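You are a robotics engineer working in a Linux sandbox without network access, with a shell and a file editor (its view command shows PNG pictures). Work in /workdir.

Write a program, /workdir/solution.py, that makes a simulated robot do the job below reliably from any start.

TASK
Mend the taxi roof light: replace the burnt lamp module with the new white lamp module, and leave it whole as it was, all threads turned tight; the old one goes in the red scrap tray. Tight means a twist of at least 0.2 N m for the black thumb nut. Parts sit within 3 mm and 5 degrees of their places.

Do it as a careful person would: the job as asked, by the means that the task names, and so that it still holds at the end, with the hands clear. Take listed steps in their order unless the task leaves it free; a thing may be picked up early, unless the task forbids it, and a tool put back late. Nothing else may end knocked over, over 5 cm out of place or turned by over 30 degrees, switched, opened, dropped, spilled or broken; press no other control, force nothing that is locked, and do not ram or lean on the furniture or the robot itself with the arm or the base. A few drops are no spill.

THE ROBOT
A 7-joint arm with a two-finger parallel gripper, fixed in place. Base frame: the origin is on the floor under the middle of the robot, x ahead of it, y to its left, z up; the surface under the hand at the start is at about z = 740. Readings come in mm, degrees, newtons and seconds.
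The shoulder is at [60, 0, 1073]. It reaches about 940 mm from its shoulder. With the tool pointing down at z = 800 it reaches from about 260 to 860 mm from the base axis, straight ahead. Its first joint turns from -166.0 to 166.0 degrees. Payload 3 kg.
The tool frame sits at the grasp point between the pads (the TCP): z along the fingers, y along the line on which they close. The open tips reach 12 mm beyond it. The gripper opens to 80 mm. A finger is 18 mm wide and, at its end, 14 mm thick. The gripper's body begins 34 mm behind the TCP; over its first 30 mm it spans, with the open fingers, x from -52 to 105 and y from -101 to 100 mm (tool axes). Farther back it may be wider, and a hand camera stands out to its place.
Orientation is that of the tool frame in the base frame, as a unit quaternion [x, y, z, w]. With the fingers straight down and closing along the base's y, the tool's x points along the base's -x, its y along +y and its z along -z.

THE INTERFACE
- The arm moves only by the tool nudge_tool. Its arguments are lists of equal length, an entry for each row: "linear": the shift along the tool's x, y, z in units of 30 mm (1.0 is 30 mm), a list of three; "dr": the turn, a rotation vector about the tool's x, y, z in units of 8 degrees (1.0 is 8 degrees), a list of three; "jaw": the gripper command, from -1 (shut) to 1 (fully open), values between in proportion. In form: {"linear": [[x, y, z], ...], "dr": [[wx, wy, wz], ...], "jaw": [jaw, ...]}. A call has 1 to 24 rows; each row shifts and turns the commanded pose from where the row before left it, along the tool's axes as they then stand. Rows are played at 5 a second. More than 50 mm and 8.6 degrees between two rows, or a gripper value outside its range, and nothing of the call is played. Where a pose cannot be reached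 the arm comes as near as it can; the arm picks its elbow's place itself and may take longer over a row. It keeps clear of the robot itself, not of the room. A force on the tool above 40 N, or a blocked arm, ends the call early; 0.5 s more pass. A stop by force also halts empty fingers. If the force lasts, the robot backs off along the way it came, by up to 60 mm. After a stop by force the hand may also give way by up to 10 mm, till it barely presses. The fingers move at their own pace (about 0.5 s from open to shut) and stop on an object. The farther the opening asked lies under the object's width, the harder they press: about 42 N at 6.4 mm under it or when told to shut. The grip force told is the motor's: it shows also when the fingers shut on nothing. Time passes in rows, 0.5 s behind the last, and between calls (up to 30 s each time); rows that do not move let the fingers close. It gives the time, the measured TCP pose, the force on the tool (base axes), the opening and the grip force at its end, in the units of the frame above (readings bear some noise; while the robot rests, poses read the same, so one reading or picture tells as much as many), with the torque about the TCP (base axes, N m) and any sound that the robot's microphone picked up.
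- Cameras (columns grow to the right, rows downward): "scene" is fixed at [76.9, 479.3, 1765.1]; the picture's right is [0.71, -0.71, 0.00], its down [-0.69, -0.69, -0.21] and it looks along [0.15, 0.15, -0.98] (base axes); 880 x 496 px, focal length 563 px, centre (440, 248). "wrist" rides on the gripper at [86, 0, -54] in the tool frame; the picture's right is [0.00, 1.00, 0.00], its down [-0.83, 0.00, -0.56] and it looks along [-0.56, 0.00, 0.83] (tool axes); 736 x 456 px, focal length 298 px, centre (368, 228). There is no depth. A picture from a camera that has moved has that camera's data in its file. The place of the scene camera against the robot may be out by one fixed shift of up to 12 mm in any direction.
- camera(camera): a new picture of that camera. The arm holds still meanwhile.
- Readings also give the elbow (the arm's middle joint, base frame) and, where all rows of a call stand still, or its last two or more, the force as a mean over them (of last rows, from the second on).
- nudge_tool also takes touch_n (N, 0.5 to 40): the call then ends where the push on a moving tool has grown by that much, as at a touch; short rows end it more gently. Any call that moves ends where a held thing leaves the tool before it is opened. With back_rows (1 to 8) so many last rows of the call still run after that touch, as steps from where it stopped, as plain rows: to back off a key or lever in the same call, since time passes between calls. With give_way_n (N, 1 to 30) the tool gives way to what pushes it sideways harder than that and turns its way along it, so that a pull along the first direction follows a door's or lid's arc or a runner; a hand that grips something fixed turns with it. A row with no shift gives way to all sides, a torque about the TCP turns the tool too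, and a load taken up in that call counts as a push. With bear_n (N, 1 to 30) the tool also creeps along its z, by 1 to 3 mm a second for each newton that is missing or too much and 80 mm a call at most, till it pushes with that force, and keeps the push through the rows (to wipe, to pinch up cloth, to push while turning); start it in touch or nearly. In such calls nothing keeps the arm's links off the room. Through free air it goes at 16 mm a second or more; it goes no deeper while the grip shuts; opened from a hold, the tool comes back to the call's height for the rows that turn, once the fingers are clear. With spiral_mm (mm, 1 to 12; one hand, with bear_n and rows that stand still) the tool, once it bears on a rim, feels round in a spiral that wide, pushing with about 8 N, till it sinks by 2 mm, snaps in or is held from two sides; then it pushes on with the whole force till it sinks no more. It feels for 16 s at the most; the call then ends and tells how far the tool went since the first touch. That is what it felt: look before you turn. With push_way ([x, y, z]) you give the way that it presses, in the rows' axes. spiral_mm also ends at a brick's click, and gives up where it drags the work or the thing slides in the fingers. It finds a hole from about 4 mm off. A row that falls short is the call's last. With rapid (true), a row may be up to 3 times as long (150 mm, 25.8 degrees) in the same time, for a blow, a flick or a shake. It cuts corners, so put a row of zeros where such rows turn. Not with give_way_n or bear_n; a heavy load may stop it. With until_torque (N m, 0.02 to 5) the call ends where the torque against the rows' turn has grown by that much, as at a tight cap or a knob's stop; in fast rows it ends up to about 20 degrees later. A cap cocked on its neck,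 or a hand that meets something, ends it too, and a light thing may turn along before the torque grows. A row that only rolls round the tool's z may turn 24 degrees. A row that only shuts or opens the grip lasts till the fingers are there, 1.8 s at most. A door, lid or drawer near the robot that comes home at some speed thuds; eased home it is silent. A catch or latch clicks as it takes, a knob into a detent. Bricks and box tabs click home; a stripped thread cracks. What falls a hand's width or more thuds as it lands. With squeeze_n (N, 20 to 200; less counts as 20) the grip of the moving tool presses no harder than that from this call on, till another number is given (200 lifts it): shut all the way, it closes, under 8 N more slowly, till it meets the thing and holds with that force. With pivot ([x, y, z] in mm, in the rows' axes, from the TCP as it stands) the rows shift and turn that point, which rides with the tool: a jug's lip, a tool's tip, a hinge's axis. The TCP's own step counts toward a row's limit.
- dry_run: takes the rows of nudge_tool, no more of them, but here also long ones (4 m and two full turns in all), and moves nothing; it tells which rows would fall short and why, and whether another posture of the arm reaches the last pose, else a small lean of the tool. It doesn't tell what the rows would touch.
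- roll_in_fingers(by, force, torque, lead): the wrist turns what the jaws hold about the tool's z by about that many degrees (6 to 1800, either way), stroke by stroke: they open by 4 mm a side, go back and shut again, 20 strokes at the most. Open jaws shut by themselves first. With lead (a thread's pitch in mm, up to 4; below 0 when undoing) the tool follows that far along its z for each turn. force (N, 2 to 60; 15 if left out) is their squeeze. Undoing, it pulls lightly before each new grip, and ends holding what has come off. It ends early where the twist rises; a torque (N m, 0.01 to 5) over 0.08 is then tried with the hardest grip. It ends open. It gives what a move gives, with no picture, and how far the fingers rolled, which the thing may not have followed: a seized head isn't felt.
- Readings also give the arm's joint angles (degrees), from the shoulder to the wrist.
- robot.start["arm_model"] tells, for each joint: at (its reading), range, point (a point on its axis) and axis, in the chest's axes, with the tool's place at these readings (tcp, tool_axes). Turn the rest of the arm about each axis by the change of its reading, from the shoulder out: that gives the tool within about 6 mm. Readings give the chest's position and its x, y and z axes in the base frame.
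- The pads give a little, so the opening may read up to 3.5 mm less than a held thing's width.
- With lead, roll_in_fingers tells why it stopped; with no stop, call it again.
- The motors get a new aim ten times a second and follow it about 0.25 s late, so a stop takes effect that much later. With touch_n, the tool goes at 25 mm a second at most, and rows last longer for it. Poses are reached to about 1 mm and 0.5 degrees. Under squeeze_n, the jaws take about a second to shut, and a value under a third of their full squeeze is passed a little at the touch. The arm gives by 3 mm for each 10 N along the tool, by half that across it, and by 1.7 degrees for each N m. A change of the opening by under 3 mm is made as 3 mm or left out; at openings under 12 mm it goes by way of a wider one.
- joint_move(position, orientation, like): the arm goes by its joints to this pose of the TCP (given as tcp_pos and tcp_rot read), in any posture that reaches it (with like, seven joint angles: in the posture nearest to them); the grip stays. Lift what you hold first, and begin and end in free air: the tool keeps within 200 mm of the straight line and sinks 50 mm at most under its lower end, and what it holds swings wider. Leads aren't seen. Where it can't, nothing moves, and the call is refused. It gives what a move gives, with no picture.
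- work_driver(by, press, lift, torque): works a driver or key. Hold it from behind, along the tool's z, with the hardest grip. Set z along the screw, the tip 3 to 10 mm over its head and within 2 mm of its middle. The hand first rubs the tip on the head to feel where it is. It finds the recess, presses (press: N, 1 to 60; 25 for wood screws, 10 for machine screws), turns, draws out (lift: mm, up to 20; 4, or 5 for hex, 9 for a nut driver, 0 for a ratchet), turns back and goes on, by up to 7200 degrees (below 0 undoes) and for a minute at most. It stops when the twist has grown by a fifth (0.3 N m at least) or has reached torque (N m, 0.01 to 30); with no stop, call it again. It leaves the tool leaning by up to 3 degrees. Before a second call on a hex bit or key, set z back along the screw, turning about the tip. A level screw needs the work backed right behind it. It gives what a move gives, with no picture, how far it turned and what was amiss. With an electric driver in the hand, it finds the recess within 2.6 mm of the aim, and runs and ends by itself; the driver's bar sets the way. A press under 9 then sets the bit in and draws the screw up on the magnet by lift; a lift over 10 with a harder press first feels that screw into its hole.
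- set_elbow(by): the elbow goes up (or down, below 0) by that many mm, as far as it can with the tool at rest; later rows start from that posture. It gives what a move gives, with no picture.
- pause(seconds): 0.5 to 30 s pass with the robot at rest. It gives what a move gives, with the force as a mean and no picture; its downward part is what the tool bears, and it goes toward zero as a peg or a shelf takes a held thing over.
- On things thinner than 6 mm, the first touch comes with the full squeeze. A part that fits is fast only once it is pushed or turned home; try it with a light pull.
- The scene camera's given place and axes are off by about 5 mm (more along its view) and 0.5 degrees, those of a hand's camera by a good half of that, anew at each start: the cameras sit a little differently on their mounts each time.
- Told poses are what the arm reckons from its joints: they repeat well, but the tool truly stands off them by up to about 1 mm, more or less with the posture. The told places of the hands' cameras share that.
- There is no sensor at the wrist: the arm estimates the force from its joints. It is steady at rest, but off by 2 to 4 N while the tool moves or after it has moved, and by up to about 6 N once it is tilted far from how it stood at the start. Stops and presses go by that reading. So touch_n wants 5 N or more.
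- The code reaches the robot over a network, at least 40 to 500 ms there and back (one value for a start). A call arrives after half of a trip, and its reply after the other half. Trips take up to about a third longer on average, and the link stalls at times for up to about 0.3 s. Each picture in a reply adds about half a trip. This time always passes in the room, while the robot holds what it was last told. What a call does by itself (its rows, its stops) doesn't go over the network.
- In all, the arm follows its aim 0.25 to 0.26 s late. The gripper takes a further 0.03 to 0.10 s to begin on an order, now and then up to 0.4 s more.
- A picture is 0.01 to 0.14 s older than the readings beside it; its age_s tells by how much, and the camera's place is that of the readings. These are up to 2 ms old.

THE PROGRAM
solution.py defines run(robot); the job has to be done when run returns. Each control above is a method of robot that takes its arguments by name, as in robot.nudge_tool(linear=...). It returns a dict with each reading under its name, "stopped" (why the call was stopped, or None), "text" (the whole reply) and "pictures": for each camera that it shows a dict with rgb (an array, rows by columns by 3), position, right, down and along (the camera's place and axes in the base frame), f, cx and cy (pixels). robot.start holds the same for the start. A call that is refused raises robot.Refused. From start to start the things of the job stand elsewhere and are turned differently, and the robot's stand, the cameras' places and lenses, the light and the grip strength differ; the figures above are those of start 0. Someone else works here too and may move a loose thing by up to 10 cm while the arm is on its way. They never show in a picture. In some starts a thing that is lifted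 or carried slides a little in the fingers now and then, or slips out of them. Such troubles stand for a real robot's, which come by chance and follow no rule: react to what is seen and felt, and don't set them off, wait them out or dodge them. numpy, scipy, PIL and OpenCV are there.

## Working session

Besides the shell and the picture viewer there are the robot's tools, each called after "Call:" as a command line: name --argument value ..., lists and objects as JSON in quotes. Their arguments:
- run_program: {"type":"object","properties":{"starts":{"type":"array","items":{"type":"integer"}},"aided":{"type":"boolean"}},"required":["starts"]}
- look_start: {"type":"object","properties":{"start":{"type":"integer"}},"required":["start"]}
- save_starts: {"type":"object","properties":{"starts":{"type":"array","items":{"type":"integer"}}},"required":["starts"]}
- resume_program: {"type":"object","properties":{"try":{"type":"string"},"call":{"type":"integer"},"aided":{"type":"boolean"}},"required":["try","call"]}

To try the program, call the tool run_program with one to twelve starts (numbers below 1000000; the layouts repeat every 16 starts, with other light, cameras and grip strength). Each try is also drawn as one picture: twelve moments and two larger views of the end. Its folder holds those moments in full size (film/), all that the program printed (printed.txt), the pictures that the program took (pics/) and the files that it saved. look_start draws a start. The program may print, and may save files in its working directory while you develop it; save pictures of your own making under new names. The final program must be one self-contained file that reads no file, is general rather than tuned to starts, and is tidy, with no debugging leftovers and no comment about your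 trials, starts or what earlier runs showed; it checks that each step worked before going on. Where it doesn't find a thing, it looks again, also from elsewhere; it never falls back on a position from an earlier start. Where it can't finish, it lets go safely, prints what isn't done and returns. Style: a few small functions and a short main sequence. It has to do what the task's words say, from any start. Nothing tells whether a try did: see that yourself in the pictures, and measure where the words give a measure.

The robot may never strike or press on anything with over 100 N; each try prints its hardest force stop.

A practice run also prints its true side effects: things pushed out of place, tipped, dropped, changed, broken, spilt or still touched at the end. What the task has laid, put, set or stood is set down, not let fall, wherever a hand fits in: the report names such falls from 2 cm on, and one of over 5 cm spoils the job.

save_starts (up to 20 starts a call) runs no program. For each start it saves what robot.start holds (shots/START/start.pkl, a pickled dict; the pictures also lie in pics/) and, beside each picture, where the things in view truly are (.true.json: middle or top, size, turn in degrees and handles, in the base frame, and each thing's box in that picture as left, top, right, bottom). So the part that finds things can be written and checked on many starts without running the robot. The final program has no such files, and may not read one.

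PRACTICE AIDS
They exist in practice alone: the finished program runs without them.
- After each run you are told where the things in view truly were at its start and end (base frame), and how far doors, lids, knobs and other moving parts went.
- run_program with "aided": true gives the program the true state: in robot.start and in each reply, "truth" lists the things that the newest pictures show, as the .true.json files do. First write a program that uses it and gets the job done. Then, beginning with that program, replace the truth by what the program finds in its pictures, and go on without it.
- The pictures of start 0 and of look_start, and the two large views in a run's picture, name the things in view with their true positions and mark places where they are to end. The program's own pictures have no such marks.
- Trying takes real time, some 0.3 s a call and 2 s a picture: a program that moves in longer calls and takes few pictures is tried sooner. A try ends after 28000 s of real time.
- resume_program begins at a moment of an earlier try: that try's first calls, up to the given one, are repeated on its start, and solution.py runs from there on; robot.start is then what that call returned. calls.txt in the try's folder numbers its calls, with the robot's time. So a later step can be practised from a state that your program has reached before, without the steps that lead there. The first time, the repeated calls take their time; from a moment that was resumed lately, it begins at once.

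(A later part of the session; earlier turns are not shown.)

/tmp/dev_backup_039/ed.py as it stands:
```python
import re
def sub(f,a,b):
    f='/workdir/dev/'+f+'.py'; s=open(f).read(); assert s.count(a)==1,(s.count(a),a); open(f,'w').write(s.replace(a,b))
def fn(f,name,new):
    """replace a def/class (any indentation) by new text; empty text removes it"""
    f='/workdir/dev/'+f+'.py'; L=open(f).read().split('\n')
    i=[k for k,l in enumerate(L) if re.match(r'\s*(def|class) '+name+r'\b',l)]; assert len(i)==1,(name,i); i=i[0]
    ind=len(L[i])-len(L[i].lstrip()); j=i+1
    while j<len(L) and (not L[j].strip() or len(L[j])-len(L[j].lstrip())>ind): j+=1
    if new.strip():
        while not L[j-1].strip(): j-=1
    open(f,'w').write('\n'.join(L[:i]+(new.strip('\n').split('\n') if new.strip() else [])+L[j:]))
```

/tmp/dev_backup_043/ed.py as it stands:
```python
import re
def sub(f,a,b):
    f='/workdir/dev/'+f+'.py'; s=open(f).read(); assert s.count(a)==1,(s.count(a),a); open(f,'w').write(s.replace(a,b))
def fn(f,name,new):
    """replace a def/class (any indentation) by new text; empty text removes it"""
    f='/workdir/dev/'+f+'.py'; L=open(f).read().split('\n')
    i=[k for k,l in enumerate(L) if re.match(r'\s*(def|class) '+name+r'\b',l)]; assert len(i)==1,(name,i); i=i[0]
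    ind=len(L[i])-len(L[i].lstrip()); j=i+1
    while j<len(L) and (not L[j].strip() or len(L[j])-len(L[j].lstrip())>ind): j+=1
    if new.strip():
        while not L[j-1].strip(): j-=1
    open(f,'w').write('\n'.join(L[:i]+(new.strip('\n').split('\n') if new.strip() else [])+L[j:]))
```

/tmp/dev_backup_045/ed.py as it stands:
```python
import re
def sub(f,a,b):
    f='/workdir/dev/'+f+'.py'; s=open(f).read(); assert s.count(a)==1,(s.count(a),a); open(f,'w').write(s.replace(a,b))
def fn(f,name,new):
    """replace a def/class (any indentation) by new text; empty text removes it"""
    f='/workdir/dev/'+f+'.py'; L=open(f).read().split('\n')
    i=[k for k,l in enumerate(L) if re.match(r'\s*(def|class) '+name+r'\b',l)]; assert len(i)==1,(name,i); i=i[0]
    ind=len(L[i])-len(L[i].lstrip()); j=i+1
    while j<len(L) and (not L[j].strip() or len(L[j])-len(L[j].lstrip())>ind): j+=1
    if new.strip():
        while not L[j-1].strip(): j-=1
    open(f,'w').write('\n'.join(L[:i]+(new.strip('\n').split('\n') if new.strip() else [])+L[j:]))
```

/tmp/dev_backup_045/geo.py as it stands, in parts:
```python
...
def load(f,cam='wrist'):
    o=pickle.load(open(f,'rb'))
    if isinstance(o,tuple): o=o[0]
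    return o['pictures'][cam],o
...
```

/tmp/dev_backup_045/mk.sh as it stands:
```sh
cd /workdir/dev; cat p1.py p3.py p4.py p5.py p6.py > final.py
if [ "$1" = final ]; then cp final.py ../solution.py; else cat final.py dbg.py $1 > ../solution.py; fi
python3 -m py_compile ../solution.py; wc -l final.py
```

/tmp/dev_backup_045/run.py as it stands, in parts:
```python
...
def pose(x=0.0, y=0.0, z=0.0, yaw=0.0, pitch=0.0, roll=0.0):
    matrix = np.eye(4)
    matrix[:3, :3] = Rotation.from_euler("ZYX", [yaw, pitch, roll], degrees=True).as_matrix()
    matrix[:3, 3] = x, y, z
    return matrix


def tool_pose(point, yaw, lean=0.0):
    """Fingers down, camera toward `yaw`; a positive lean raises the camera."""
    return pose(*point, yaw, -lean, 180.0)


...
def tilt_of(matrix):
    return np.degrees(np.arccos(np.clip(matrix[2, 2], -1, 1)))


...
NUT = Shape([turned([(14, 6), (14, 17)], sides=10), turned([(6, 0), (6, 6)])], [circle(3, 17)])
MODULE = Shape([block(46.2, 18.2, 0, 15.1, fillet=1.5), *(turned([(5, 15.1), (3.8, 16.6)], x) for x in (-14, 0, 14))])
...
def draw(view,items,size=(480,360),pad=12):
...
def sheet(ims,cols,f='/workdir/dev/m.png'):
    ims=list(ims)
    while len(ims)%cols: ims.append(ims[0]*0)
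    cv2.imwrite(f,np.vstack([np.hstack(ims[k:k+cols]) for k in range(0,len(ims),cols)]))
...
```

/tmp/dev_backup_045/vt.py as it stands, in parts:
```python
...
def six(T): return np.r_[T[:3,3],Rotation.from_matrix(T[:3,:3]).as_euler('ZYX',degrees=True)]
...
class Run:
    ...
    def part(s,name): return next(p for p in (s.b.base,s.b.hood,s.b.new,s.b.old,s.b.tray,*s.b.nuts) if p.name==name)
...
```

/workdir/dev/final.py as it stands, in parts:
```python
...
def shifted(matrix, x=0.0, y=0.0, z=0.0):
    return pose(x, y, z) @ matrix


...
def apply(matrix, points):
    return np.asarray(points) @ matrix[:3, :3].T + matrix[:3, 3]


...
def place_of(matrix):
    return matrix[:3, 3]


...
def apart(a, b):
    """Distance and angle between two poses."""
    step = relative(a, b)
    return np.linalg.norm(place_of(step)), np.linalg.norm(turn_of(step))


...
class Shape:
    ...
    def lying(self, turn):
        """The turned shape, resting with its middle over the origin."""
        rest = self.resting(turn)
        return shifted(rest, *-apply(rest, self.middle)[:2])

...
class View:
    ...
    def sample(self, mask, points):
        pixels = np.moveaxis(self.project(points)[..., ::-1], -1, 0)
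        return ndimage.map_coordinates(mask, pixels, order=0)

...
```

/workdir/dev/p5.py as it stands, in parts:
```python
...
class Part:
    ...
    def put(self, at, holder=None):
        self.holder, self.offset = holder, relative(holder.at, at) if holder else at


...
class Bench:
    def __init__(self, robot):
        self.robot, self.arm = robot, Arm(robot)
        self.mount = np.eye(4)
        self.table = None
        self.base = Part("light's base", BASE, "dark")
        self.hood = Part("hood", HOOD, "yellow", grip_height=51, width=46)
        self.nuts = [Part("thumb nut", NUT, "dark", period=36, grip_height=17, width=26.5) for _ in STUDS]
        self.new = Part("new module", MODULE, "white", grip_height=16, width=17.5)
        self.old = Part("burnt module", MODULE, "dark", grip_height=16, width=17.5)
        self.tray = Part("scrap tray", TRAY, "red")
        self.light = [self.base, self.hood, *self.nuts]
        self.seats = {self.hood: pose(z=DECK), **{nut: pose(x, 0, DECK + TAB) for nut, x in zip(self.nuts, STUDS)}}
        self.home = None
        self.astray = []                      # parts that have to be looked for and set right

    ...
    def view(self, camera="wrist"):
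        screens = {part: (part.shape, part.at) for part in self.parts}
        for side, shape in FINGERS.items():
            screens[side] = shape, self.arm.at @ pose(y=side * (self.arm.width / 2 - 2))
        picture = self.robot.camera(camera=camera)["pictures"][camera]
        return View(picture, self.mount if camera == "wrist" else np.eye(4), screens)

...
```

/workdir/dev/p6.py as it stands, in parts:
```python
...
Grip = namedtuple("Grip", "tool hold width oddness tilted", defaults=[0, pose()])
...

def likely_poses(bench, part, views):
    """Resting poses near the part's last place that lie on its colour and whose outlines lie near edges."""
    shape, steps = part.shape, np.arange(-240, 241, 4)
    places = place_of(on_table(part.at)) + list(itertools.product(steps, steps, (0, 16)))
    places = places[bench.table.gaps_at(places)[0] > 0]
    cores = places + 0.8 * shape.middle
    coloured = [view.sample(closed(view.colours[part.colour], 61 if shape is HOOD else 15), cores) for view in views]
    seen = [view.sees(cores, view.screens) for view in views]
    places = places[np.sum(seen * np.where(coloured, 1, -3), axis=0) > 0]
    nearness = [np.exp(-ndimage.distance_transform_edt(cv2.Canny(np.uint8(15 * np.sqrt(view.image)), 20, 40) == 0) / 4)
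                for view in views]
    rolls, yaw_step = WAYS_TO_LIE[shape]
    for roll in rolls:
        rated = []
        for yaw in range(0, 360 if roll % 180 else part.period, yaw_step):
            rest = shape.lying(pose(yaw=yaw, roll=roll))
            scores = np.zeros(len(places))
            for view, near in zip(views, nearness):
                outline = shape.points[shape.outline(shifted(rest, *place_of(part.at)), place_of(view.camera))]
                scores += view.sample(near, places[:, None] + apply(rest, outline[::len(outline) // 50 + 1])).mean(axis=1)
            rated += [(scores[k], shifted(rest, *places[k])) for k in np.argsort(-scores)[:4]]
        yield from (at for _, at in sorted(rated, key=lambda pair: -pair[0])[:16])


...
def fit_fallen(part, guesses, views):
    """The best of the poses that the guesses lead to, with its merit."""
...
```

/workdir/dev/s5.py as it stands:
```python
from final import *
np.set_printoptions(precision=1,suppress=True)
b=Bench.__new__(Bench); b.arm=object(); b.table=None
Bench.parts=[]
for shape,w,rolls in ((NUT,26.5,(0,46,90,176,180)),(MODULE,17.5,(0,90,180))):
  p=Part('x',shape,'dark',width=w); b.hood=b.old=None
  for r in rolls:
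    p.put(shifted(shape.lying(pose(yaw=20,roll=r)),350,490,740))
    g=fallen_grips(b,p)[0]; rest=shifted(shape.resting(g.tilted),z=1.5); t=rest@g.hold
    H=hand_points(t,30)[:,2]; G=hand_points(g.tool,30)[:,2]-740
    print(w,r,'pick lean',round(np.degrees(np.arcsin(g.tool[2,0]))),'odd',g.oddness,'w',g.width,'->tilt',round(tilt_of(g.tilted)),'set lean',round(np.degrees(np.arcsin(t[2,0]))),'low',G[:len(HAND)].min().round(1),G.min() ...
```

```bash
cd /workdir/dev; cat run.py; cat go.sh; cat b9.py | head -30
```

```text
"""Mend the taxi roof light: open it, swap the burnt lamp module, close it tight again.

Lengths are in mm and angles in degrees. Poses are 4x4 matrices in the robot's base frame;
a thing's origin is the middle of its foot, with x along its length.
"""
import itertools

import cv2
import numpy as np
from scipy import ndimage
from scipy.optimize import least_squares, minimize
from scipy.spatial import ConvexHull
from scipy.spatial.transform import Rotation

TABLE = 740.0
DECK = 14.0                      # top of the light's base plate
TAB = 5.0                        # thickness of the hood's tabs
RIM = 5.0                        # height of the sockets' rims
STUDS = (-138.0, 138.0)          # places along the base
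SOCKETS = (-64.0, 0.0, 64.0)


class Trouble(Exception):
    """A step of the job could not be done."""


# ---------------------------------------------------------------- poses

def pose(x=0.0, y=0.0, z=0.0, yaw=0.0, pitch=0.0, roll=0.0):
    matrix = np.eye(4)
    matrix[:3, :3] = Rotation.from_euler("ZYX", [yaw, pitch, roll], degrees=True).as_matrix()
    matrix[:3, 3] = x, y, z
    return matrix


def tool_pose(point, yaw, lean=0.0):
    """Fingers down, camera toward `yaw`; a positive lean raises the camera."""
    return pose(*point, yaw, -lean, 180.0)


def shifted(matrix, x=0.0, y=0.0, z=0.0):
    return pose(x, y, z) @ matrix


def apply(matrix, points):
    return np.asarray(points) @ matrix[:3, :3].T + matrix[:3, 3]


def local(matrix, points):
    return (np.asarray(points) - matrix[:3, 3]) @ matrix[:3, :3]


def place_of(matrix):
    return matrix[:3, 3]


def yaw_of(matrix):
    return np.degrees(np.arctan2(matrix[1, 0], matrix[0, 0]))


def tilt_of(matrix):
    return np.degrees(np.arccos(np.clip(matrix[2, 2], -1, 1)))


def turn_of(matrix):
    return Rotation.from_matrix(matrix[:3, :3]).as_rotvec(degrees=True)


def relative(a, b):
    """Pose b in the frame of pose a."""
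    return np.linalg.solve(a, b)


def apart(a, b):
    """Distance and angle between two poses."""
    step = relative(a, b)
    return np.linalg.norm(place_of(step)), np.linalg.norm(turn_of(step))


def wrap(angle, period=360.0):
    return (angle + period / 2) % period - period / 2


def aligned(matrix, yaw, period):
    """The same pose of a symmetric part, named so that its yaw is nearest to the given one."""
    return matrix @ pose(yaw=period * np.round((yaw - yaw_of(matrix)) / period))


# ---------------------------------------------------------------- shapes of the parts

def rectangle(length, width, z, x=0.0, y=0.0):
    return np.array([[x + i * length / 2, y + j * width / 2, z]
                     for i, j in ((1, 1), (-1, 1), (-1, -1), (1, -1), (1, 1))])


def circle(radius, z, x=0.0, sides=16):
    angles = np.radians(np.linspace(0, 360, sides + 1))
    return np.column_stack([x + radius * np.cos(angles), radius * np.sin(angles), z + 0 * angles])


def block(length, width, bottom, top, x=0.0, y=0.0, fillet=0.0):
    core = np.vstack([rectangle(length - 2 * fillet, width - 2 * fillet, z, x, y)
                      for z in (bottom + fillet, top - fillet)])
    ball = [np.array(d) / np.linalg.norm(d) for d in itertools.product((-1, 0, 1), repeat=3) if any(d)]
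    return np.vstack([core + fillet * d for d in ball])


def turned(profile, x=0.0, sides=16):
    return np.vstack([circle(radius, z, x, sides) for radius, z in profile])


def faces_of(solid):
    return np.unique(ConvexHull(solid).equations.round(5), axis=0)


def edges_of(solid):
    """Both ends of each edge of a convex solid, and the normals of the two faces that meet there."""
    hull = ConvexHull(solid)
    normals = hull.equations[:, :3]
    for face, neighbours in enumerate(hull.neighbors):
        for k, other in enumerate(neighbours):
            if other > face and normals[face] @ normals[other] < 0.999:
                yield *solid[np.delete(hull.simplices[face], k)], normals[face], normals[other]


def cloud(low, high, pitch=12.0):
    """Points on the bottom and the top of a box."""
    xs, ys = (np.linspace(a, b, int((b - a) / pitch) + 2) for a, b in zip(low[:2], high[:2]))
    return np.array(list(itertools.product(xs, ys, (low[2], high[2]))))


class Shape:
    """Convex solids, lines seen on their tops, and screens (solids that may hide some of it)."""

    def __init__(self, solids, lines=(), screens=(), spacing=2.0):
        self.solids = [faces_of(solid) for solid in [*solids, *screens]]
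        self.boxes = [(solid.min(axis=0), solid.max(axis=0)) for solid in [*solids, *screens]]
        self.cloud = np.vstack([cloud(*box) for box in self.boxes])
        self.corners = np.vstack(solids)[ConvexHull(np.vstack(solids)).vertices]
        self.middle = (self.corners.min(axis=0) + self.corners.max(axis=0)) / 2
        edges = [edge for solid in solids for edge in edges_of(solid)]
        edges += [(a, b, (0, 0, 1), (0, 0, -1)) for line in lines for a, b in zip(line, line[1:])]
        samples = []
        for a, b, left, right in edges:
            length = np.linalg.norm(b - a)
            count = int(np.ceil(length / spacing))
            samples += [(a + (b - a) * (k + 0.5) / count, (b - a) / length, left, right) for k in range(count)]
        self.points, self.tangents, self.left, self.right = np.array(samples).transpose(1, 0, 2)

    def hides(self, at, points, eye):
        """Which of the points the shape, standing at `at`, hides from `eye`."""
        points, eye = local(at, points), local(at, eye)
        hidden = np.zeros(len(points), bool)
        for faces in self.solids:
            start = points @ faces[:, :3].T + faces[:, 3] + 0.05
            rate = (eye - points) @ faces[:, :3].T + 1e-9
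            enter = np.where(rate < 0, -start / rate, 0).max(axis=1)
            leave = np.where(rate > 0, -start / rate, 1).min(axis=1)
            hidden |= enter < leave
        return hidden

    def outline(self, at, eye):
        """Which edge samples lie between a face turned to `eye` and one turned away."""
        sight = local(at, eye) - self.points
        return np.flatnonzero((sight * self.left).sum(axis=1) * (sight * self.right).sum(axis=1) < 0)

    def distance(self, at, points):
        """About how near the nearest of the points is; never too much."""
        points, nearest = local(at, points), np.inf
        for box, faces in zip(self.boxes, self.solids):
            gaps = np.linalg.norm(points - points.clip(*box), axis=1)
            near = gaps < 20
            gaps[near] = np.maximum(gaps[near], (points[near] @ faces[:, :3].T + faces[:, 3]).max(axis=1))
            nearest = min(nearest, gaps.min())
        return nearest


def finger(side):
    """A solid that encloses one finger, in the tool frame with the jaws shut."""
    return np.vstack([rectangle(width, thick, z, y=side * thick / 2)
                      for width, thick, z in ((19, 15, 12), (21, 19, -8), (24, 29, -34))])


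def holder(x, end):
    """The outer rim of one of the two brackets of a module's socket."""
    return np.array([[x + end * along, across, DECK + RIM]
                     for along, across in ((14, -12.4), (26.4, -12.4), (26.4, 12.4), (14, 12.4))])


BASE = Shape([block(320, 70, 0, DECK, fillet=3), *(turned([(3, DECK), (3, 30.7), (1.7, 32)], x) for x in STUDS)],
             [holder(x, end) for x in SOCKETS for end in (-1, 1)],
             [block(47, 19, DECK, DECK + 16, x) for x in SOCKETS], spacing=3)
HOOD = Shape([np.vstack([rectangle(210, 57.6, 0), rectangle(209.4, 38, 70)]), block(312, 36, 0, TAB)],
             [circle(3.6, TAB, x) for x in STUDS], spacing=3)
NUT = Shape([turned([(14, 6), (14, 17)], sides=10), turned([(6, 0), (6, 6)])], [circle(3, 17)])
MODULE = Shape([block(46.2, 18.2, 0, 15.1, fillet=1.5), *(turned([(5, 15.1), (3.8, 16.6)], x) for x in (-14, 0, 14))])
TRAY = Shape([np.vstack([turned([(10, 0), (10, 35)]) + corner for corner in rectangle(87, 117, 0)])], spacing=4)
FINGERS = {side: Shape([finger(side)], spacing=10) for side in (-1, 1)}
HAND = np.vstack([cloud((-32, -103, -100), (32, 103, -34)),       # the gripper's body,
                  cloud((-75, -45, -130), (-32, 45, -45)),        # its rear housing
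                  cloud((32, -25, -100), (112, 25, -45))])        # and the camera


# ---------------------------------------------------------------- seeing

LYING = (10, 10, 0, 10, 0, 0)                 # freedom of a part that lies flat (see fit)


def colours_of(image):
    """Masks of the colours that matter, judged against the table's tan to be rid of the colour cast."""
    red, green, blue = image.transpose(2, 0, 1)
    tan = (green > 0.76 * red) & (green < 0.98 * red) & (blue > 0.45 * red) & (green - blue > 0.14 * red) & (red > 70)
    red, green, blue = (image / np.median(image[tan] if tan.any() else image[0], axis=0)).transpose(2, 0, 1)
    return {"table": (abs(green - red) < 0.1 * red) & (blue > 0.78 * green) & (blue < 1.14 * green) & (green > 0.4),
            "white": (blue > 1.14 * green) & (green > 0.9 * red) & (green > 0.8),
            "dark": (blue > 0.95 * green) & (green > 0.78 * red) & (green < 0.55),
            "yellow": (blue < np.where(green > 1.2, 0.9, 0.62) * green) & (green > 0.8 * red) & (green > 0.25),
            "red": (green < 0.68 * red) & (red > 0.3)}


def blobs(mask):
    """The convex outline of each patch of a mask, and the share of it that the patch fills."""
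    closed = cv2.morphologyEx(mask.astype(np.uint8), cv2.MORPH_CLOSE, np.ones((3, 3)))
    for contour in cv2.findContours(closed, cv2.RETR_EXTERNAL, cv2.CHAIN_APPROX_SIMPLE)[0]:
        if cv2.contourArea(contour) > 30:
            hull = cv2.convexHull(contour).astype(np.float32)
            yield hull, cv2.contourArea(contour) / cv2.contourArea(hull)


def overlap(a, b):
    both = cv2.intersectConvexConvex(a, b)[0]
    return both / max(cv2.contourArea(a) + cv2.contourArea(b) - both, 1.0)


class View:
    """A picture with its camera, and the shapes (with their poses) that may hide something in it."""

    def __init__(self, picture, mount, screens):
        self.image = cv2.GaussianBlur(picture["rgb"].astype(np.float32), (0, 0), 0.7) + 1
        self.colours = colours_of(self.image)
        self.told = np.eye(4)
        self.told[:3] = np.column_stack([picture[key] for key in ("right", "down", "along", "position")])
        self.camera = self.told @ mount
        self.focal, self.centre = picture["f"], np.array([picture["cx"], picture["cy"]]) - 0.5
        self.screens = screens

    def project(self, points):
        seen = local(self.camera, points)
        return self.centre + self.focal * seen[..., :2] / np.maximum(seen[..., 2:], 1.0)

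    def at_height(self, pixel, z):
        ray = self.camera[:3, :3] @ [*(pixel - self.centre) / self.focal, 1]
        return place_of(self.camera) + ray * (z - self.camera[2, 3]) / min(ray[2], -0.01)

    def inside(self, pixels, border=4):
        return ((pixels > border) & (pixels < np.array(self.image.shape[1::-1]) - border)).all(axis=-1)

    def sample(self, mask, points):
        pixels = np.moveaxis(self.project(points)[..., ::-1], -1, 0)
        return ndimage.map_coordinates(mask, pixels, order=0)

    def hull(self, shape, at):
        return cv2.convexHull(self.project(apply(at, shape.corners)).astype(np.float32))


def match_edges(view, part, at, search):
    """For each visible outline sample: the point, its normal in the picture, the nearest strong
    picture edge along that normal, and whether there was one."""
    shape, eye = part.shape, place_of(view.camera)
    shown = shape.outline(at, eye)
    shown = shown[view.inside(view.project(apply(at, shape.points[shown])))]
    for screen, screen_at in {**view.screens, part: (shape, at)}.values():
        shown = shown[~screen.hides(screen_at, apply(at, shape.points[shown]), eye)]
    points = shape.points[shown]
    pixels = view.project(apply(at, points))
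    along = view.project(apply(at, points + 0.1 * shape.tangents[shown])) - pixels
    normals = along[:, ::-1] * (1, -1) / (np.linalg.norm(along, axis=1, keepdims=True) + 1e-9)
    steps = np.arange(-search - 1, search + 1.1, 0.5)
    grid = pixels[:, None] + steps[:, None] * normals[:, None]
    profile = np.stack([ndimage.map_coordinates(view.image[..., k], grid.T[::-1], order=1, mode="nearest").T
                        for k in range(3)], axis=-1)
    slope = np.linalg.norm(profile[:, 2:] - profile[:, :-2], axis=-1)
    before, here, after = slope[:, :-2], slope[:, 1:-1], slope[:, 2:]
    peaks = (here >= before) & (here > after) & (here > 4)
    best = (peaks * np.sqrt(here) * np.exp(-(steps[2:-2] / search) ** 2)).argmax(axis=1)
    pick = np.arange(len(points)), best
    offset = steps[2:-2][best] + 0.25 * (after - before)[pick] / np.maximum((2 * here - before - after)[pick], 1e-3)
    return points, normals, pixels + offset[:, None] * normals, peaks[pick]


def fit(part, guess, views, freedom, searches=(8, 5, 3, 2), mount_freedom=None):
    """Refine a pose till the part's outline lies on the pictures' edges.

    `freedom` is the expected error in x, y, z, yaw, pitch and roll; with `mount_freedom` the camera's
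    seat on its mount is fitted too. Returns the pose and the share of the outline that was confirmed."""
    def posed(change):
        if mount_freedom:
            for view in views:
                view.camera = view.told @ pose(*change[6:] * mount_freedom)
        return guess @ pose(*change[:6] * freedom)

    def misses(change):
        at = posed(change)
        return np.concatenate([((view.project(apply(at, points)) - edge) * normals).sum(axis=1)[found]
                               for view, (points, normals, edge, found) in zip(views, matches)])

    change = np.zeros(12 if mount_freedom else 6)
    for search in searches:
        matches = [match_edges(view, part, posed(change), search) for view in views]
        for _ in range(3):
            weights = 1 / np.hypot(1, 4 * misses(change) / search)
            change = least_squares(lambda c: np.concatenate([weights * misses(c), c]), change, method="lm").x
    samples = sum(len(match[0]) for match in matches)
    return posed(change), np.sum(abs(misses(change)) < 1.0) / max(samples, 12)


def sightings(view, part, foot):
    """Poses, with the foot at that height, in which the part covers a patch of its colour; each with a score."""
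    for hull, filled in blobs(view.colours[part.colour]):
        def unlike(numbers):
            return 1 - overlap(hull, view.hull(part.shape, pose(*numbers[:2], foot, numbers[2])))

        x, y, _ = view.at_height(np.array(cv2.minAreaRect(hull)[0]), foot + part.shape.middle[2])
        guess = min(([x, y, yaw] for yaw in range(0, part.period, 12)), key=unlike)
        if filled > 0.6 and unlike(guess) < 0.55 and np.hypot(x, y) < 1000:
            options = {"initial_simplex": guess + 5 * np.eye(4, 3), "xatol": 0.3, "fatol": 1}
            best = minimize(unlike, guess, method="Nelder-Mead", options=options)
            if best.fun < 0.3:
< truncated lines 329-797 >
...np.linalg.norm([x, y, 4 * turn]), x, y, turn) for x in shifts for y in shifts for turn in range(-24, 25, 8))

    def strains(option):
        effort, x, y, turn = option
        yield effort / 30 + 10 * (effort > 0)
        tools = [start @ pose(x, y, 0, turn) @ bench.seats[nut] @ pose(yaw=roll) @ nut.grip
                 for nut in bench.nuts for roll in (-STROKE, STROKE)]
        yield from (30 - reach_left(tool) for tool in tools)
        for share, margin in ((1, 30), (0.66, 10), (0.33, 10)) if effort else ():
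            points = apply(start @ pose(share * x, share * y, 0, share * turn), BASE.cloud)
            yield 20 * (10 - bench.table.support(points))
            yield 200 * (1 - bench.clearance(points, bench.light) / margin)
        for tool in tools:
            yield from bench.strains(tool, 36, bench.light, spare_reach=35)

    _, x, y, turn = easiest(options, strains)[0]
    return start @ pose(x, y, 0, turn)


def slide_light(bench, goal):
    """Take the closed light by its hood and slide it over the table, bearing part of its weight."""
    arm, hood = bench.arm, bench.hood
    approach(bench, hood.at @ hood.grip, 70)
    shut(bench, hood, hood.width)
    arm.rise(6, 2)
    grip = relative(bench.base.at, arm.at)
    arm.move(goal @ grip, 6)
    reached = arm.at @ np.linalg.inv(grip)
    bench.base.put(pose(*place_of(reached)[:2], TABLE, yaw_of(reached)))
    arm.rise(-6, 2)
    arm.jaws(70)
    arm.rise(40)


def move_light(bench, goal):
    for _ in range(3):
        measure(bench, bench.base)
        distance, angle = apart(bench.base.at, goal)
        if distance < 3 and angle < 2:
            return
        slide_light(bench, goal)
    raise Trouble("the light did not slide to its place")


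def bring_light_near(bench):
    move_light(bench, working_place(bench))


def return_light(bench):
    move_light(bench, bench.home)


# ---------------------------------------------------------------- the thumb nuts

STROKE = 21.0                    # the hand can roll this far either way beside the hood
THREAD = 6.0                     # the length of thread that holds, at 1 mm a turn
STROKES_A_TURN = 10              # each stroke takes the ten-sided nut on by one side


def over_nut(bench, nut, raised=0.0, roll=0.0):
    return bench.seat(nut) @ pose(z=raised, yaw=roll) @ nut.grip


def spin(bench, nut, way, strokes):
    """Turn a free-running nut stroke by stroke: up for way = 1, down for way = -1."""
    arm, rest = bench.arm, np.eye(4)
    forth, back = pose(yaw=-way * STROKE), pose(yaw=way * STROKE)
    stroke = [(rest, 23), (forth, 23), (forth, 23), (rest, 33), (back, 33), (back, 33)]
    for _ in range(strokes // 4):
        raised = relative(bench.seat(nut), nut.at)[2, 3]
        if not (arm.move(over_nut(bench, nut, raised, -way * STROKE)) and arm.play(stroke * 4)):
            raise Trouble("the hand was stopped while turning a nut")
        nut.put(shifted(bench.seat(nut), z=np.clip(raised + way * 4 / STROKES_A_TURN, 0, THREAD)), bench.base)


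def reach_for_nut(bench, nut):
    measure(bench, bench.base)
    approach(bench, nut.at @ nut.grip, 36)


def comes_off(bench, nut):
    """Pull lightly at the nut. If the thread still holds it, let go again."""
    arm = bench.arm
    tool = over_nut(bench, nut, THREAD, STROKE - 3)
    arm.move(tool)
    shut(bench, nut, nut.width)
    height, force = arm.at[2, 3], arm.reading["ft_force"][2]
    arm.rise(5, 2)
    if arm.at[2, 3] - height > 3.5 and force - arm.reading["ft_force"][2] < 5:
        nut.put(arm.at @ np.linalg.inv(nut.grip))
        return True
    arm.rise(-5, 2)
    arm.jaws(33)
    return False


def remove_nut(bench, nut):
    if nut.holder is bench.base:
        review(bench)
        reach_for_nut(bench, nut)
        spin(bench, nut, 1, round((THREAD - relative(bench.seat(nut), nut.at)[2, 3]) * STROKES_A_TURN))
        for _ in range(10):
            spin(bench, nut, 1, 4)
            if comes_off(bench, nut):
                break
        else:
            raise Trouble("a nut does not come off its stud")
        lift(bench, nut, 20)
        park(bench, nut)


def tighten(bench, nut):
    """Turn on with a feel for the twist, till it has risen to a firm one twice running."""
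    arm, firm = bench.arm, 0
    for _ in range(40):
        arm.move(over_nut(bench, nut, 0, 18))
        arm.reading = bench.robot.roll_in_fingers(by=36, force=25, torque=0.35, lead=1)
        arm.opening = arm.width
        firm = firm + 1 if "torque asked" in str(arm.reading["stopped"]) else 0
        if firm == 2:
            return
    raise Trouble("a nut does not get tight")


def refit_nut(bench, nut):
    if nut.holder is not bench.base:
        pick(bench, nut)
        measure(bench, bench.base)
        target = shifted(bench.seat(nut), z=THREAD)
        bench.travel(shifted(tool_for(nut, target), z=25))
        if not check_hold(bench, nut, bench.view()):
            raise Trouble("the nut sits badly in the fingers")
        nut.put(nut.at @ pose(yaw=yaw_of(bench.arm.at) - yaw_of(nut.at)), bench.arm)
        if lower(bench, nut, target, entry=7) > 3:
            raise Trouble("the nut did not go onto its stud")
        release(bench, nut, target, bench.base)
    reach_for_nut(bench, nut)
    spin(bench, nut, -1, round(relative(bench.seat(nut), nut.at)[2, 3] * STROKES_A_TURN) - 4)
    tighten(bench, nut)
    nut.put(bench.seat(nut), bench.base)
    bench.arm.rise(40)


# ---------------------------------------------------------------- the hood and the modules

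def remove_hood(bench):
    hood = bench.hood
    if hood.holder is bench.base:
        review(bench)
        measure(bench, bench.base)
        approach(bench, hood.at @ hood.grip, 64)
        shut(bench, hood, hood.width)
        lift(bench, hood)
        park(bench, hood)


def refit_hood(bench):
    hood = bench.hood
    measure(bench, bench.base)
    pick(bench, hood)
    target = bench.seat(hood)
    bench.travel(shifted(tool_for(hood, target), z=35))
    if not check_hold(bench, hood, bench.view()):
        raise Trouble("the hood sits badly in the fingers")
    if lower(bench, hood, target, entry=18) > 3:
        raise Trouble("the hood did not go over the studs")
    release(bench, hood, target, bench.base)


def find_burnt(bench):
    """The burnt module is the dark one of the three."""
    views = measure(bench, bench.base)
    brightness = []
    for x in SOCKETS:
        top = apply(bench.base.at, cloud((x - 20, -6, DECK + 15), (x + 20, 6, DECK + 15), 3))
        brightness.append(np.median(views[-1].sample(views[-1].image[..., 1], top)))
    darkest, second, _ = np.argsort(brightness)
    if brightness[darkest] > 0.7 * brightness[second]:
        raise Trouble("no module looks burnt")
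    bench.seats[bench.old] = bench.seats[bench.new] = pose(SOCKETS[darkest], 0, DECK)
    bench.old.put(bench.seat(bench.old), bench.base)


def tray_places(bench, apart_from=()):
    options = [(np.hypot(x, y), bench.tray.at @ pose(x, y, 4, turn))
               for x in (0, -15, 15) for y in (0, -25, 25) for turn in range(0, 360, 90)]

    def strains(option):
        tool = option[1] @ bench.old.grip
        yield option[0] / 5 + abs(wrist_turn(tool)) / 1000
        yield from bench.strains(tool, 32, [bench.tray, *apart_from], spare_reach=20)

    return [at for _, at in easiest(options, strains, slack=6)]


def scrap_burnt(bench):
    old, tray = bench.old, bench.tray
    measure(bench, tray, yaw_of(tray_places(bench)[0]))
    if old.holder is bench.base:
        measure(bench, bench.base)
        approach(bench, old.at @ old.grip, 32)
        shut(bench, old, old.width)
        lift(bench, old)
    else:
        pick(bench, old, any_way=True)
    measure(bench, tray, yaw_of(tray_places(bench)[0]))
    target = tray_places(bench)[0]
    bench.travel(shifted(tool_for(old, target), z=45))
    check_hold(bench, old, bench.view())
    if lower(bench, old, target) > 6:
        raise Trouble("the burnt module did not come down in the tray")
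    release(bench, old, target, tray)


def press_home(bench, part):
    """Push till the module clicks in, and try it with a light pull."""
    arm = bench.arm
    arm.rise(-13, 1, touch_n=26)
    if not arm.sounds:
        raise Trouble(f"the {part.name} did not click in")


def fit_new(bench):
    new, arm = bench.new, bench.arm
    measure(bench, new, yaw_of(grips(bench, new)[0][0]))
    if grips(bench, new)[0][2]:
        pick(bench, new, any_way=True)
        park(bench, new)
    measure(bench, bench.base)
    pick(bench, new)
    view = bench.view_from(shifted(tool_for(new, bench.seat(new)), z=55))
    at, share = fit(bench.base, bench.base.at, [view], (3, 3, 1, 1, 0, 0))
    if share < 0.7 or not check_hold(bench, new, view):
        raise Trouble("the module or its socket is not where it should be")
    bench.base.put(at)
    arm.sounds = ""
    if lower(bench, new, bench.seat(new), entry=RIM) > 2.8:
        raise Trouble("the module did not go into its socket")
    press_home(bench, new)
    release(bench, new, bench.seat(new), bench.base)
    bench.base.put(shifted(at, z=TABLE - at[2, 3]))


# ---------------------------------------------------------------- the job

def let_go(bench):
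    """Set down what the hand holds, and draw it back."""
    arm, held = bench.arm, bench.held
    if held and arm.width > 10:
        arm.rise(40, 6)
        park(bench, held)
        return
    if held:
        held.put(pose(*place_of(held.at)[:2], TABLE, yaw_of(held.at)))
    arm.jaws(min(arm.width + 14, 80))
    arm.rise(40)


def attempt(bench, step, *parts):
    """Do a step, beginning it again if something goes wrong. True if it got done."""
    for tried in range(4):
        try:
            if tried:
                let_go(bench)
            step(bench, *parts)
            return True
        except (Trouble, bench.robot.Refused) as trouble:
            print(f"{step.__name__}: {trouble}")
    return False


def withdraw(bench):
    bench.overview(azimuth(place_of(bench.base.at)))


def run(robot):
    bench = Bench(robot)
    steps = [(survey,), (bring_light_near,), *((remove_nut, nut) for nut in bench.nuts), (remove_hood,),
             (find_burnt,), (scrap_burnt,), (fit_new,),
             (refit_hood,), *((refit_nut, nut) for nut in bench.nuts), (return_light,), (withdraw,)]
    for done, step in enumerate(steps):
        if not attempt(bench, *step):
            attempt(bench, let_go)
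            print("Not done:", ", ".join(left[0].__name__.replace("_", " ") for left in steps[done:]))
            return
    print("The light is mended.")
import sys,pickle,glob,time
np.set_printoptions(precision=2,suppress=True,linewidth=200)
def draw(view,items,size=(480,360),pad=12):
    P=[]
    for part,at in items:
        pts,n,e,f=match_edges(view,part,at,2); px=view.project(apply(at,pts)); P.append((px,f&(np.linalg.norm(px-e,axis=1)<1)))
    allp=np.vstack([p[0] for p in P])
    if len(allp)==0: allp=np.array([[0,0],[736,456]])
    lo=allp.min(0)-pad; hi=allp.max(0)+pad; s=min(size[0]/(hi-lo)[0],size[1]/(hi-lo)[1]); o=np.array(size)/2-s*(lo+hi)/2
    im=cv2.warpAffine(view.image[:,:,::-1].clip(0,255).astype(np.uint8),np.array([[s,0,o[0]],[0,s,o[1]]]),size,flags=cv2.INTER_CUBIC)
    for px,ok in P:
        for p,k in zip(px*s+o,ok): cv2.circle(im,(int(p[0]*8),int(p[1]*8)),8,(0,255,0) if k else (255,0,255),-1,cv2.LINE_AA,3)
    return im
def sheet(ims,cols,f='/workdir/dev/m.png'):
    ims=list(ims)
    while len(ims)%cols: ims.append(ims[0]*0)
    cv2.imwrite(f,np.vstack([np.hstack(ims[k:k+cols]) for k in range(0,len(ims),cols)]))
def six(T): return np.r_[T[:3,3],Rotation.from_matrix(T[:3,:3]).as_euler('ZYX',degrees=True)]
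def data(s):
    D=pickle.load(open(glob.glob(f'/workdir/runs/01[12]_start{s}/D.pkl')[0],'rb'))
    return D,{t['name']:t for d in D for t in d['truth'] if 'centre' in t}
class Fake:
    def __init__(s,n):
        s.start=pickle.load(open(f'/workdir/shots/{n}/start.pkl','rb'))
def setup(s):
    D,T=data(s); b=Bench(Fake(s))
    V=[View(d['pic'],np.eye(4),{}) for d in D if d['tag']=='o']
    t=T['roof light base']; B=pose(*t['centre'][:2],740,t['yaw']); b.base.put(aligned(B,azimuth(B[:3,3])+225,180))
    for p in b.light[1:]: p.put(b.seat(p),b.base)
    for p,n in((b.tray,'red scrap tray'),(b.new,'white lamp module')): p.put(pose(*T[n]['centre'][:2],740,T[n]['yaw']))
    b.table=Table(V[::2],V[1:4:2],b.parts); return b,0,0
def show(b,extra,s):
    g=b.table.gaps; im=np.zeros(g[0].shape+(3,),np.uint8)+60; im[g[0]>0]=(200,220,230); im[g[1]==0]=(120,120,200); im[g[2]==0]=(200,80,80)
    k=2; im=cv2.resize(im,None,fx=k,fy=k,interpolation=cv2.INTER_NEAREST)
    def poly(pts,c):
        h=cv2.convexHull((((pts-CELLS[0,0])[:,1::-1]/CELL)*k).astype(np.int32)); cv2.polylines(im,[h],True,c,1,cv2.LINE_AA)
    for p in b.parts: poly(apply(p.at,p.shape.cloud),(0,140,200) if p is b.hood else (0,0,255) if p is b.tray else (255,0,0) if p is b.new else (0,0,0))
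    for pts,c in extra: poly(pts,c)
    c=((np.array([400,500] if s!=31 else [650,100])+1200)/CELL*k).astype(int)
    im=im[c[0]-220:c[0]+220,c[1]-220:c[1]+220][::-1,::-1].copy(); cv2.putText(im,str(s),(5,20),0,0.7,(0,255,0),2); return im
if __name__=='__main__':
  _e=easiest
  def easiest(o,f,slack=0):
    r=_e(o,f,slack); LOG.append(round(float(sum(max(x,0) for x in f(r[0]))),1)); return r
  ims=[]
  for s in range(16,32):
    LOG=[];t0=time.time(); b,q,m=setup(s); ex=[(apply(b.base.at,BASE.cloud),(150,150,150))]; out=[]
    w=working_place(b); d=six(relative(b.base.at,w))[[0,1,3]]; b.base.put(w); out.append(LOG[-1])
    for n in b.nuts:
        keep=work_room(b); keep.append([apply(free_spot(b,b.hood,keep),HOOD.cloud*(1.1,1.6,1))]); n.put(free_spot(b,n,keep)); out.append(LOG[-1])
    keep=work_room(b); b.hood.put(free_spot(b,b.hood,keep)); out.append(LOG[-1])
    g=grips(b,b.new)[0]; out.append(LOG[-1]); ex+=[(hand_points(t,40),(0,180,0)) for t in (g[0],tray_places(b)[0]@b.old.grip)]; out.append(LOG[-1])
    print(s,round(q,2),m,'slide',d,out,'grip',g[1:],round(reach_left(g[0])),round(wrist_turn(g[0])),round(time.time()-t0,1)); ims.append(show(b,ex,s))
  sheet(ims,4)
cd /workdir/dev; cat p1.py p3.py p4.py p5.py p6.py vt.py $1 > run_$1; shift_f=$1; shift; python3 run_$shift_f "$@"; rm run_$shift_f
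import re
for d in sorted(glob.glob('/workdir/runs/018_*')+glob.glob('/workdir/runs/023_*')+glob.glob('/workdir/runs/022_start44')):
    L=open(d+'/log.txt').read().split('\n'); I=[i for i,l in enumerate(L) if l.endswith(' refit_hood') and i+2<len(L) and 'fit light' in L[i+2]]
    if not I: continue
    l=L[I[-1]+2]; ks=eval(re.search(r'v (\[.*?\])',l)[1]); R=Run(int(d.split('/')[-1][:3]),int(d.split('start')[-1])); vs=[R.view(k) for k in ks]; b=R.b
    b.base.put(best_fit(b.base,vs,LYING,[])[0]); out=[]
    for v in vs: del v.screens[b.base]
    for x in SOCKETS:
        s=b.base.at@pose(x,0,DECK); at,q=fit(b.new,s,vs,(2,2,2,3,3,10)); out.append('%.2f %.1f %4.1f |'%(q,*apart(s,at)))
    print(d[-11:],*out)
```

```bash
cd /workdir/dev; rm run.py; python3 - <<'E'
from ed import *
fn('p6','small_grips','''
def small_grips(part):
    """Grips on a nut or module however it lies: by its sides or ends, leaning any way, or by its top and bottom.

    One that lies on its top needs a shallow grip and the longest turn to tip over; a module tips only sideways."""
    turns, offs, height = (range(0, 360, 18), [0], 11.5) if part.shape is NUT else (range(0, 360, 90), [0, -1, 1], 8)
    on_top = tilt_of(part.at) > 135
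    for turn, off, back in itertools.product(turns, offs, (7, 10, 13) if on_top else (7, 10)):
        width, spare = (45.5, 7) if part.shape is MODULE and turn % 180 else (part.width, 17)
        pinch, oddness = pose(yaw=turn) @ pose(off * spare), back + 10 * abs(off)
        limits = (-26, 44) if not on_top else (-26, 50) if part.shape is NUT or turn % 180 else (0, 0)
        for lean in range(-180, 180, 4):
            hold, last = (pinch @ tool_pose((0, 0, height), 0, angle) @ pose(z=-back) for angle in (lean, np.clip(lean, *limits)))
            yield Grip(part.at @ hold, hold, width, oddness, last @ np.linalg.inv(hold))
        for flip in (0, 180):
            hold = pinch @ pose(z=8.3, roll=90) @ tool_pose((0, 0, back), flip)
            yield Grip(part.at @ hold, hold, 16, oddness, tool_pose((0, 0, 0), 0) @ np.linalg.inv(hold))
''')
E
sh mk.sh; python3 s5.py; sed -n '/^class Run/,/^def /p' vt.py | cut -c1-220 | head -24
```

```text
1570 final.py
26.5 0 pick lean 0 odd 7 w 26.5 ->tilt 0 set lean 0 low 52.5 6.5 54.0 8.0
26.5 46 pick lean -2 odd 7 w 26.5 ->tilt 0 set lean 44 low 53.3 8.0 12.0 1.1
26.5 90 pick lean -30 odd 7 w 26.5 ->tilt 16 set lean 44 low 5.8 3.0 13.6 2.7
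26.5 176 pick lean -28 odd 13 w 26.5 ->tilt 98 set lean 50 low 8.6 1.7 7.5 6.9
26.5 180 pick lean -24 odd 13 w 26.5 ->tilt 106 set lean 50 low 16.6 1.5 8.5 7.9
17.5 0 pick lean 0 odd 7 w 17.5 ->tilt 0 set lean 0 low 49.0 3.0 50.5 4.5
17.5 90 pick lean -26 odd 10 w 45.5 ->tilt 20 set lean 44 low 13.0 2.0 12.7 1.8
17.5 180 pick lean -28 odd 13 w 45.5 ->tilt 102 set lean 50 low 9.3 2.3 3.6 3.0
class Run:
    def __init__(s,n,st):
        s.dir=f'/workdir/runs/{n:03d}_start{st}'; s.V,s.F=pickle.load(open(s.dir+'/views.pkl','rb'))
        s.files=sorted((f for f in glob.glob(s.dir+'/pics/*.png') if not f.split('/')[-1].startswith('000')),key=lambda f:int(f.split('/')[-1].split('_')[0]))
        s.b=Bench(FakeRobot)
    def picture(s,k):
        f=s.files[s.V[k]['pic']-1]; j=json.load(open(f[:-3]+'json')); j['rgb']=np.array(Image.open(f).convert('RGB')); return j
    def view(s,k,mount=None):
        d=s.V[k]; b=s.b; sc={}; nuts=list(b.nuts)
        for n,at in d['screens']:
            if n in (-1,1): sc[n]=FINGERS[n],at
            else:
                p=nuts.pop(0) if n=='thumb nut' else next(p for p in (b.base,b.hood,b.new,b.old,b.tray) if p.name==n); sc[p]=p.shape,at; p.put(at)
        v=View(s.picture(k),np.eye(4),sc); v.camera=d['cam'] if mount is None else v.told@mount; v.k=k; v.tool=d['tool']; v.truth=d['truth']; return v
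    def part(s,name): return next(p for p in (s.b.base,s.b.hood,s.b.new,s.b.old,s.b.tray,*s.b.nuts) if p.name==name)
import os
def mount_of(R):
```

```bash
cd /workdir/dev; python3 - <<'E'
from ed import *
sub('p6','''        limits = (-26, 44) if not on_top else (-26, 50) if part.shape is NUT or turn % 180 else (0, 0)
''','''        limits = (-26, 50) if on_top and part.shape is NUT else (0, 0) if on_top and not turn % 180 else (-26, 44)
''')
E
cat > c1.py <<'E'
class TT:
    def gaps_at(s,p): return [np.ones(len(p))]
R=Run(46,1); b=R.b; b.table=TT(); ims=[]
for n,name,g,ks in R.F:
    if name.startswith('fallen') and n in (419,775):
        print(n,ks,six(g))
        vs=[R.view(k) for k in ks[:3]]; part=b.nuts[0]; part.put(g)
        for v in vs: del v.screens[part], v.screens[b.tray]
        T=[t for v in vs for t in v.truth if 'nut' in t['name'] and t['centre'][2]<760]; t=T[0]; true=pose(*t['centre'][:2],740,t['yaw'])
        L=list(likely_poses(b,part,vs)); print('near',sum(apart(a,true)[0]<25 for a in L),len(L), [tuple(place_of(a).round()) for a in L[:4]])
        at,m=fit_fallen(part,[g,*L],vs); print(six(at),m); a2,m2=fit_fallen(part,[true],vs); print('true',six(a2),m2)
        ims+=[draw(v,[(part,a2)],(300,240)) for v in vs]+[draw(v,[(part,at)],(300,240)) for v in vs]
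sheet(ims,6)
E
sh go.sh c1.py 2>&1 | cut -c1-250
```

```text
419 [407, 409, 411, 415, 417, 419] [312.2  509.7  760.47 -90.15 -16.88 110.94]
near 0 48 [(np.float64(300.0), np.float64(674.0), np.float64(756.0)), (np.float64(304.0), np.float64(674.0), np.float64(756.0)), (np.float64(276.0), np.float64(682.0), np.float64(756.0)), (np.float64(300.0), np.float64(674.0), np.float64(756.0))]
[ 277.2   674.55  764.5  -179.27   -3.91   90.42] 0.5420699197671557
true [326.84 511.04 739.26  15.56  -0.95  -1.23] 0.9989640846934842
775 [763, 765, 767, 771, 773, 775] [ 287.06  496.92  760.47  -72.22   49.48 -121.77]
near 0 48 [(np.float64(303.0), np.float64(673.0), np.float64(756.0)), (np.float64(291.0), np.float64(677.0), np.float64(756.0)), (np.float64(287.0), np.float64(677.0), np.float64(756.0)), (np.float64(287.0), np.float64(681.0), np.float64(756.0))]
[ 281.03  671.64  765.76 -179.84   -0.51   91.26] 0.5201769085587643
true [276.2  479.8  739.48 -35.78   1.33   1.33] 0.9987449104034732
```

View /workdir/dev/m.png

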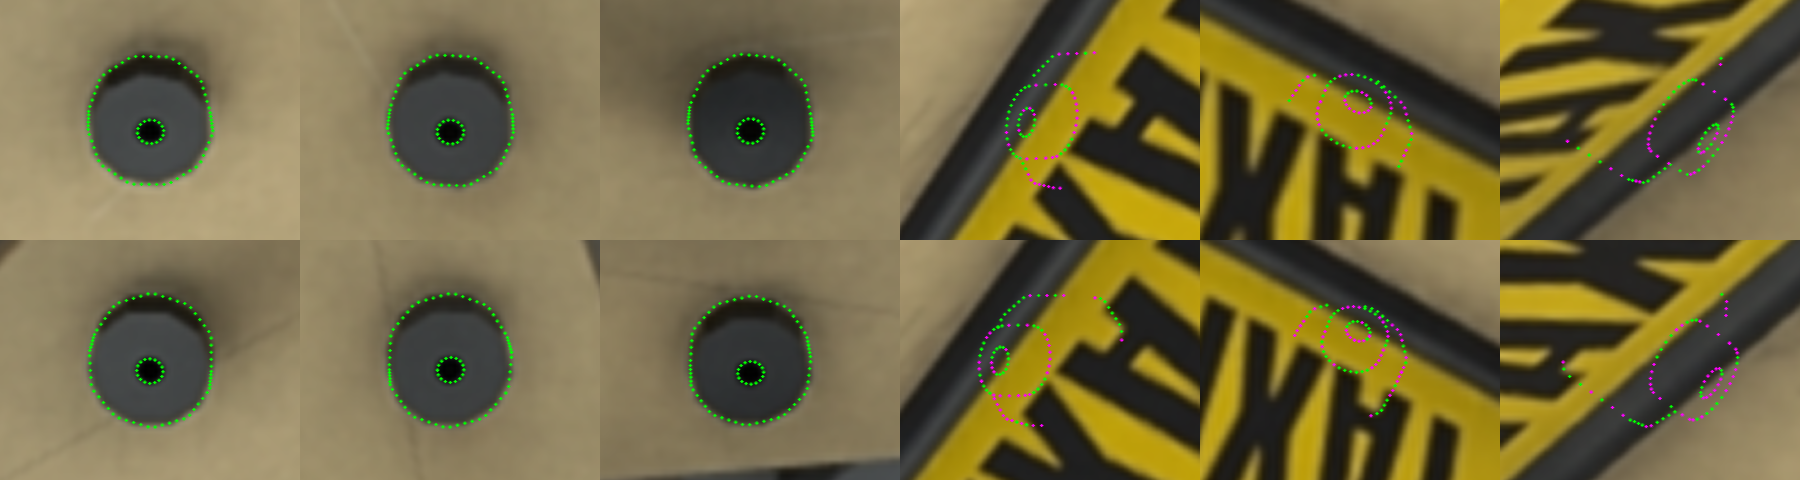

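```bash
cd /workdir/dev; python3 - <<'E'
from ed import *
sub('p6','''        rated = []
        for yaw in range(0, 360 if roll % 180 else part.period, yaw_step):
            rest = shape.lying(pose(yaw=yaw, roll=roll))
            scores = np.zeros(len(places))
            for view, near in zip(views, nearness):
                outline = shape.points[shape.outline(shifted(rest, *place_of(part.at)), place_of(view.camera))]
                scores += view.sample(near, places[:, None] + apply(rest, outline[::len(outline) // 50 + 1])).mean(axis=1)
            rated += [(scores[k], shifted(rest, *places[k])) for k in np.argsort(-scores)[:4]]
        yield from (at for _, at in sorted(rated, key=lambda pair: -pair[0])[:16])
''','''        rests = [shape.lying(pose(yaw=yaw, roll=roll)) for yaw in range(0, 360 if roll % 180 else part.period, yaw_step)]
        scores = np.zeros((len(rests), len(places)))
        for rest, row in zip(rests, scores):
            for view, near in zip(views, nearness):
                outline = shape.points[shape.outline(shifted(rest, *place_of(part.at)), place_of(view.camera))]
                row += view.sample(near, places[:, None] + apply(rest, outline[::len(outline) // 50 + 1])).mean(axis=1)
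        yield from (shifted(rests[turn], *places[k]) for turn, k in promising(scores, places))
''')
sub('p6','''def likely_poses(''','''def promising(scores, places):
    """In a table of scores by turn and place: the best entries, then the best ones of places well apart."""
    best = [(turn, k) for turn, row in enumerate(scores) for k in np.argsort(-row)[:4]]
    best = sorted(best, key=lambda entry: -scores[entry])[:16]
    for k in np.argsort(-scores.max(axis=0)):
        if len(best) < 26 and all(np.linalg.norm(places[k] - places[other]) > 30 for _, other in best):
            best.append((scores[:, k].argmax(), k))
    return best


def likely_poses(''')
E
cat > c1.py <<'E'
import multiprocessing as mp
class TT:
    def gaps_at(s,p): return [np.ones(len(p))]
TN={'hood':'hood','thumb nut':'nut','new module':'white','burnt module':'burnt'}
_pr=promising
def one(job):
    global promising
    r,s,i=job; R=Run(r,s); b=R.b; b.table=TT(); n,name,g,ks=R.F[i]; name=name[7:]
    vs=[R.view(k) for k in ks[:3]]
    if any(R.V[k]['kind']!='wrist' for k in ks) or vs[0].tool[2,3]<960 or vs[2].tool[2,3]<960: return
    part=min([p for p in b.parts if p.name==name],key=lambda p:apart(p.at,g)[0]); part.put(g)
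    for v in vs: del v.screens[part], v.screens[b.tray]
    T=[t for k in ks for t in R.V[k]['truth'] if TN[name] in t['name']]
    if not T: return
    out=[]
    for promising in (lambda *a:_pr(*a)[:16],_pr):
        at,m=fit_fallen(part,[g,*likely_poses(b,part,vs)],vs); c=apply(at,part.shape.middle)
        out+=[round(min(np.linalg.norm(t['centre']-c) for t in T)),round(float(m),2)]
    return (r,s,n,name,*out)
J=[]
for d in sorted(glob.glob('/workdir/runs/0[2-4]?_start*/views.pkl')):
    r,s=int(d.split('/')[-2][:3]),int(d.split('/')[-2].split('start')[1]); F=pickle.load(open(d,'rb'))[1]
    I=[i for i,f in enumerate(F) if f[1].startswith('fallen')]
    J+=[(r,s,i) for i in (I if (r,s)==(46,1) else I[::3])]
print(len(J),os.cpu_count())
with mp.Pool(os.cpu_count()) as p: O=[o for o in p.map(one,J,1) if o]
print(len(O),'old bad',sum(o[4]>6 for o in O),'new bad',sum(o[6]>6 for o in O))
for o in O:
    if o[4]>6 or o[6]>6: print(o)
E
OMP_NUM_THREADS=1 OPENBLAS_NUM_THREADS=1 sh go.sh c1.py 2>&1 | cut -c1-200 | tail -30
```

```text
Still running in the background as job /tmp/bash_jobs.1000/dd8f2f14d16a (pid 13164).
```

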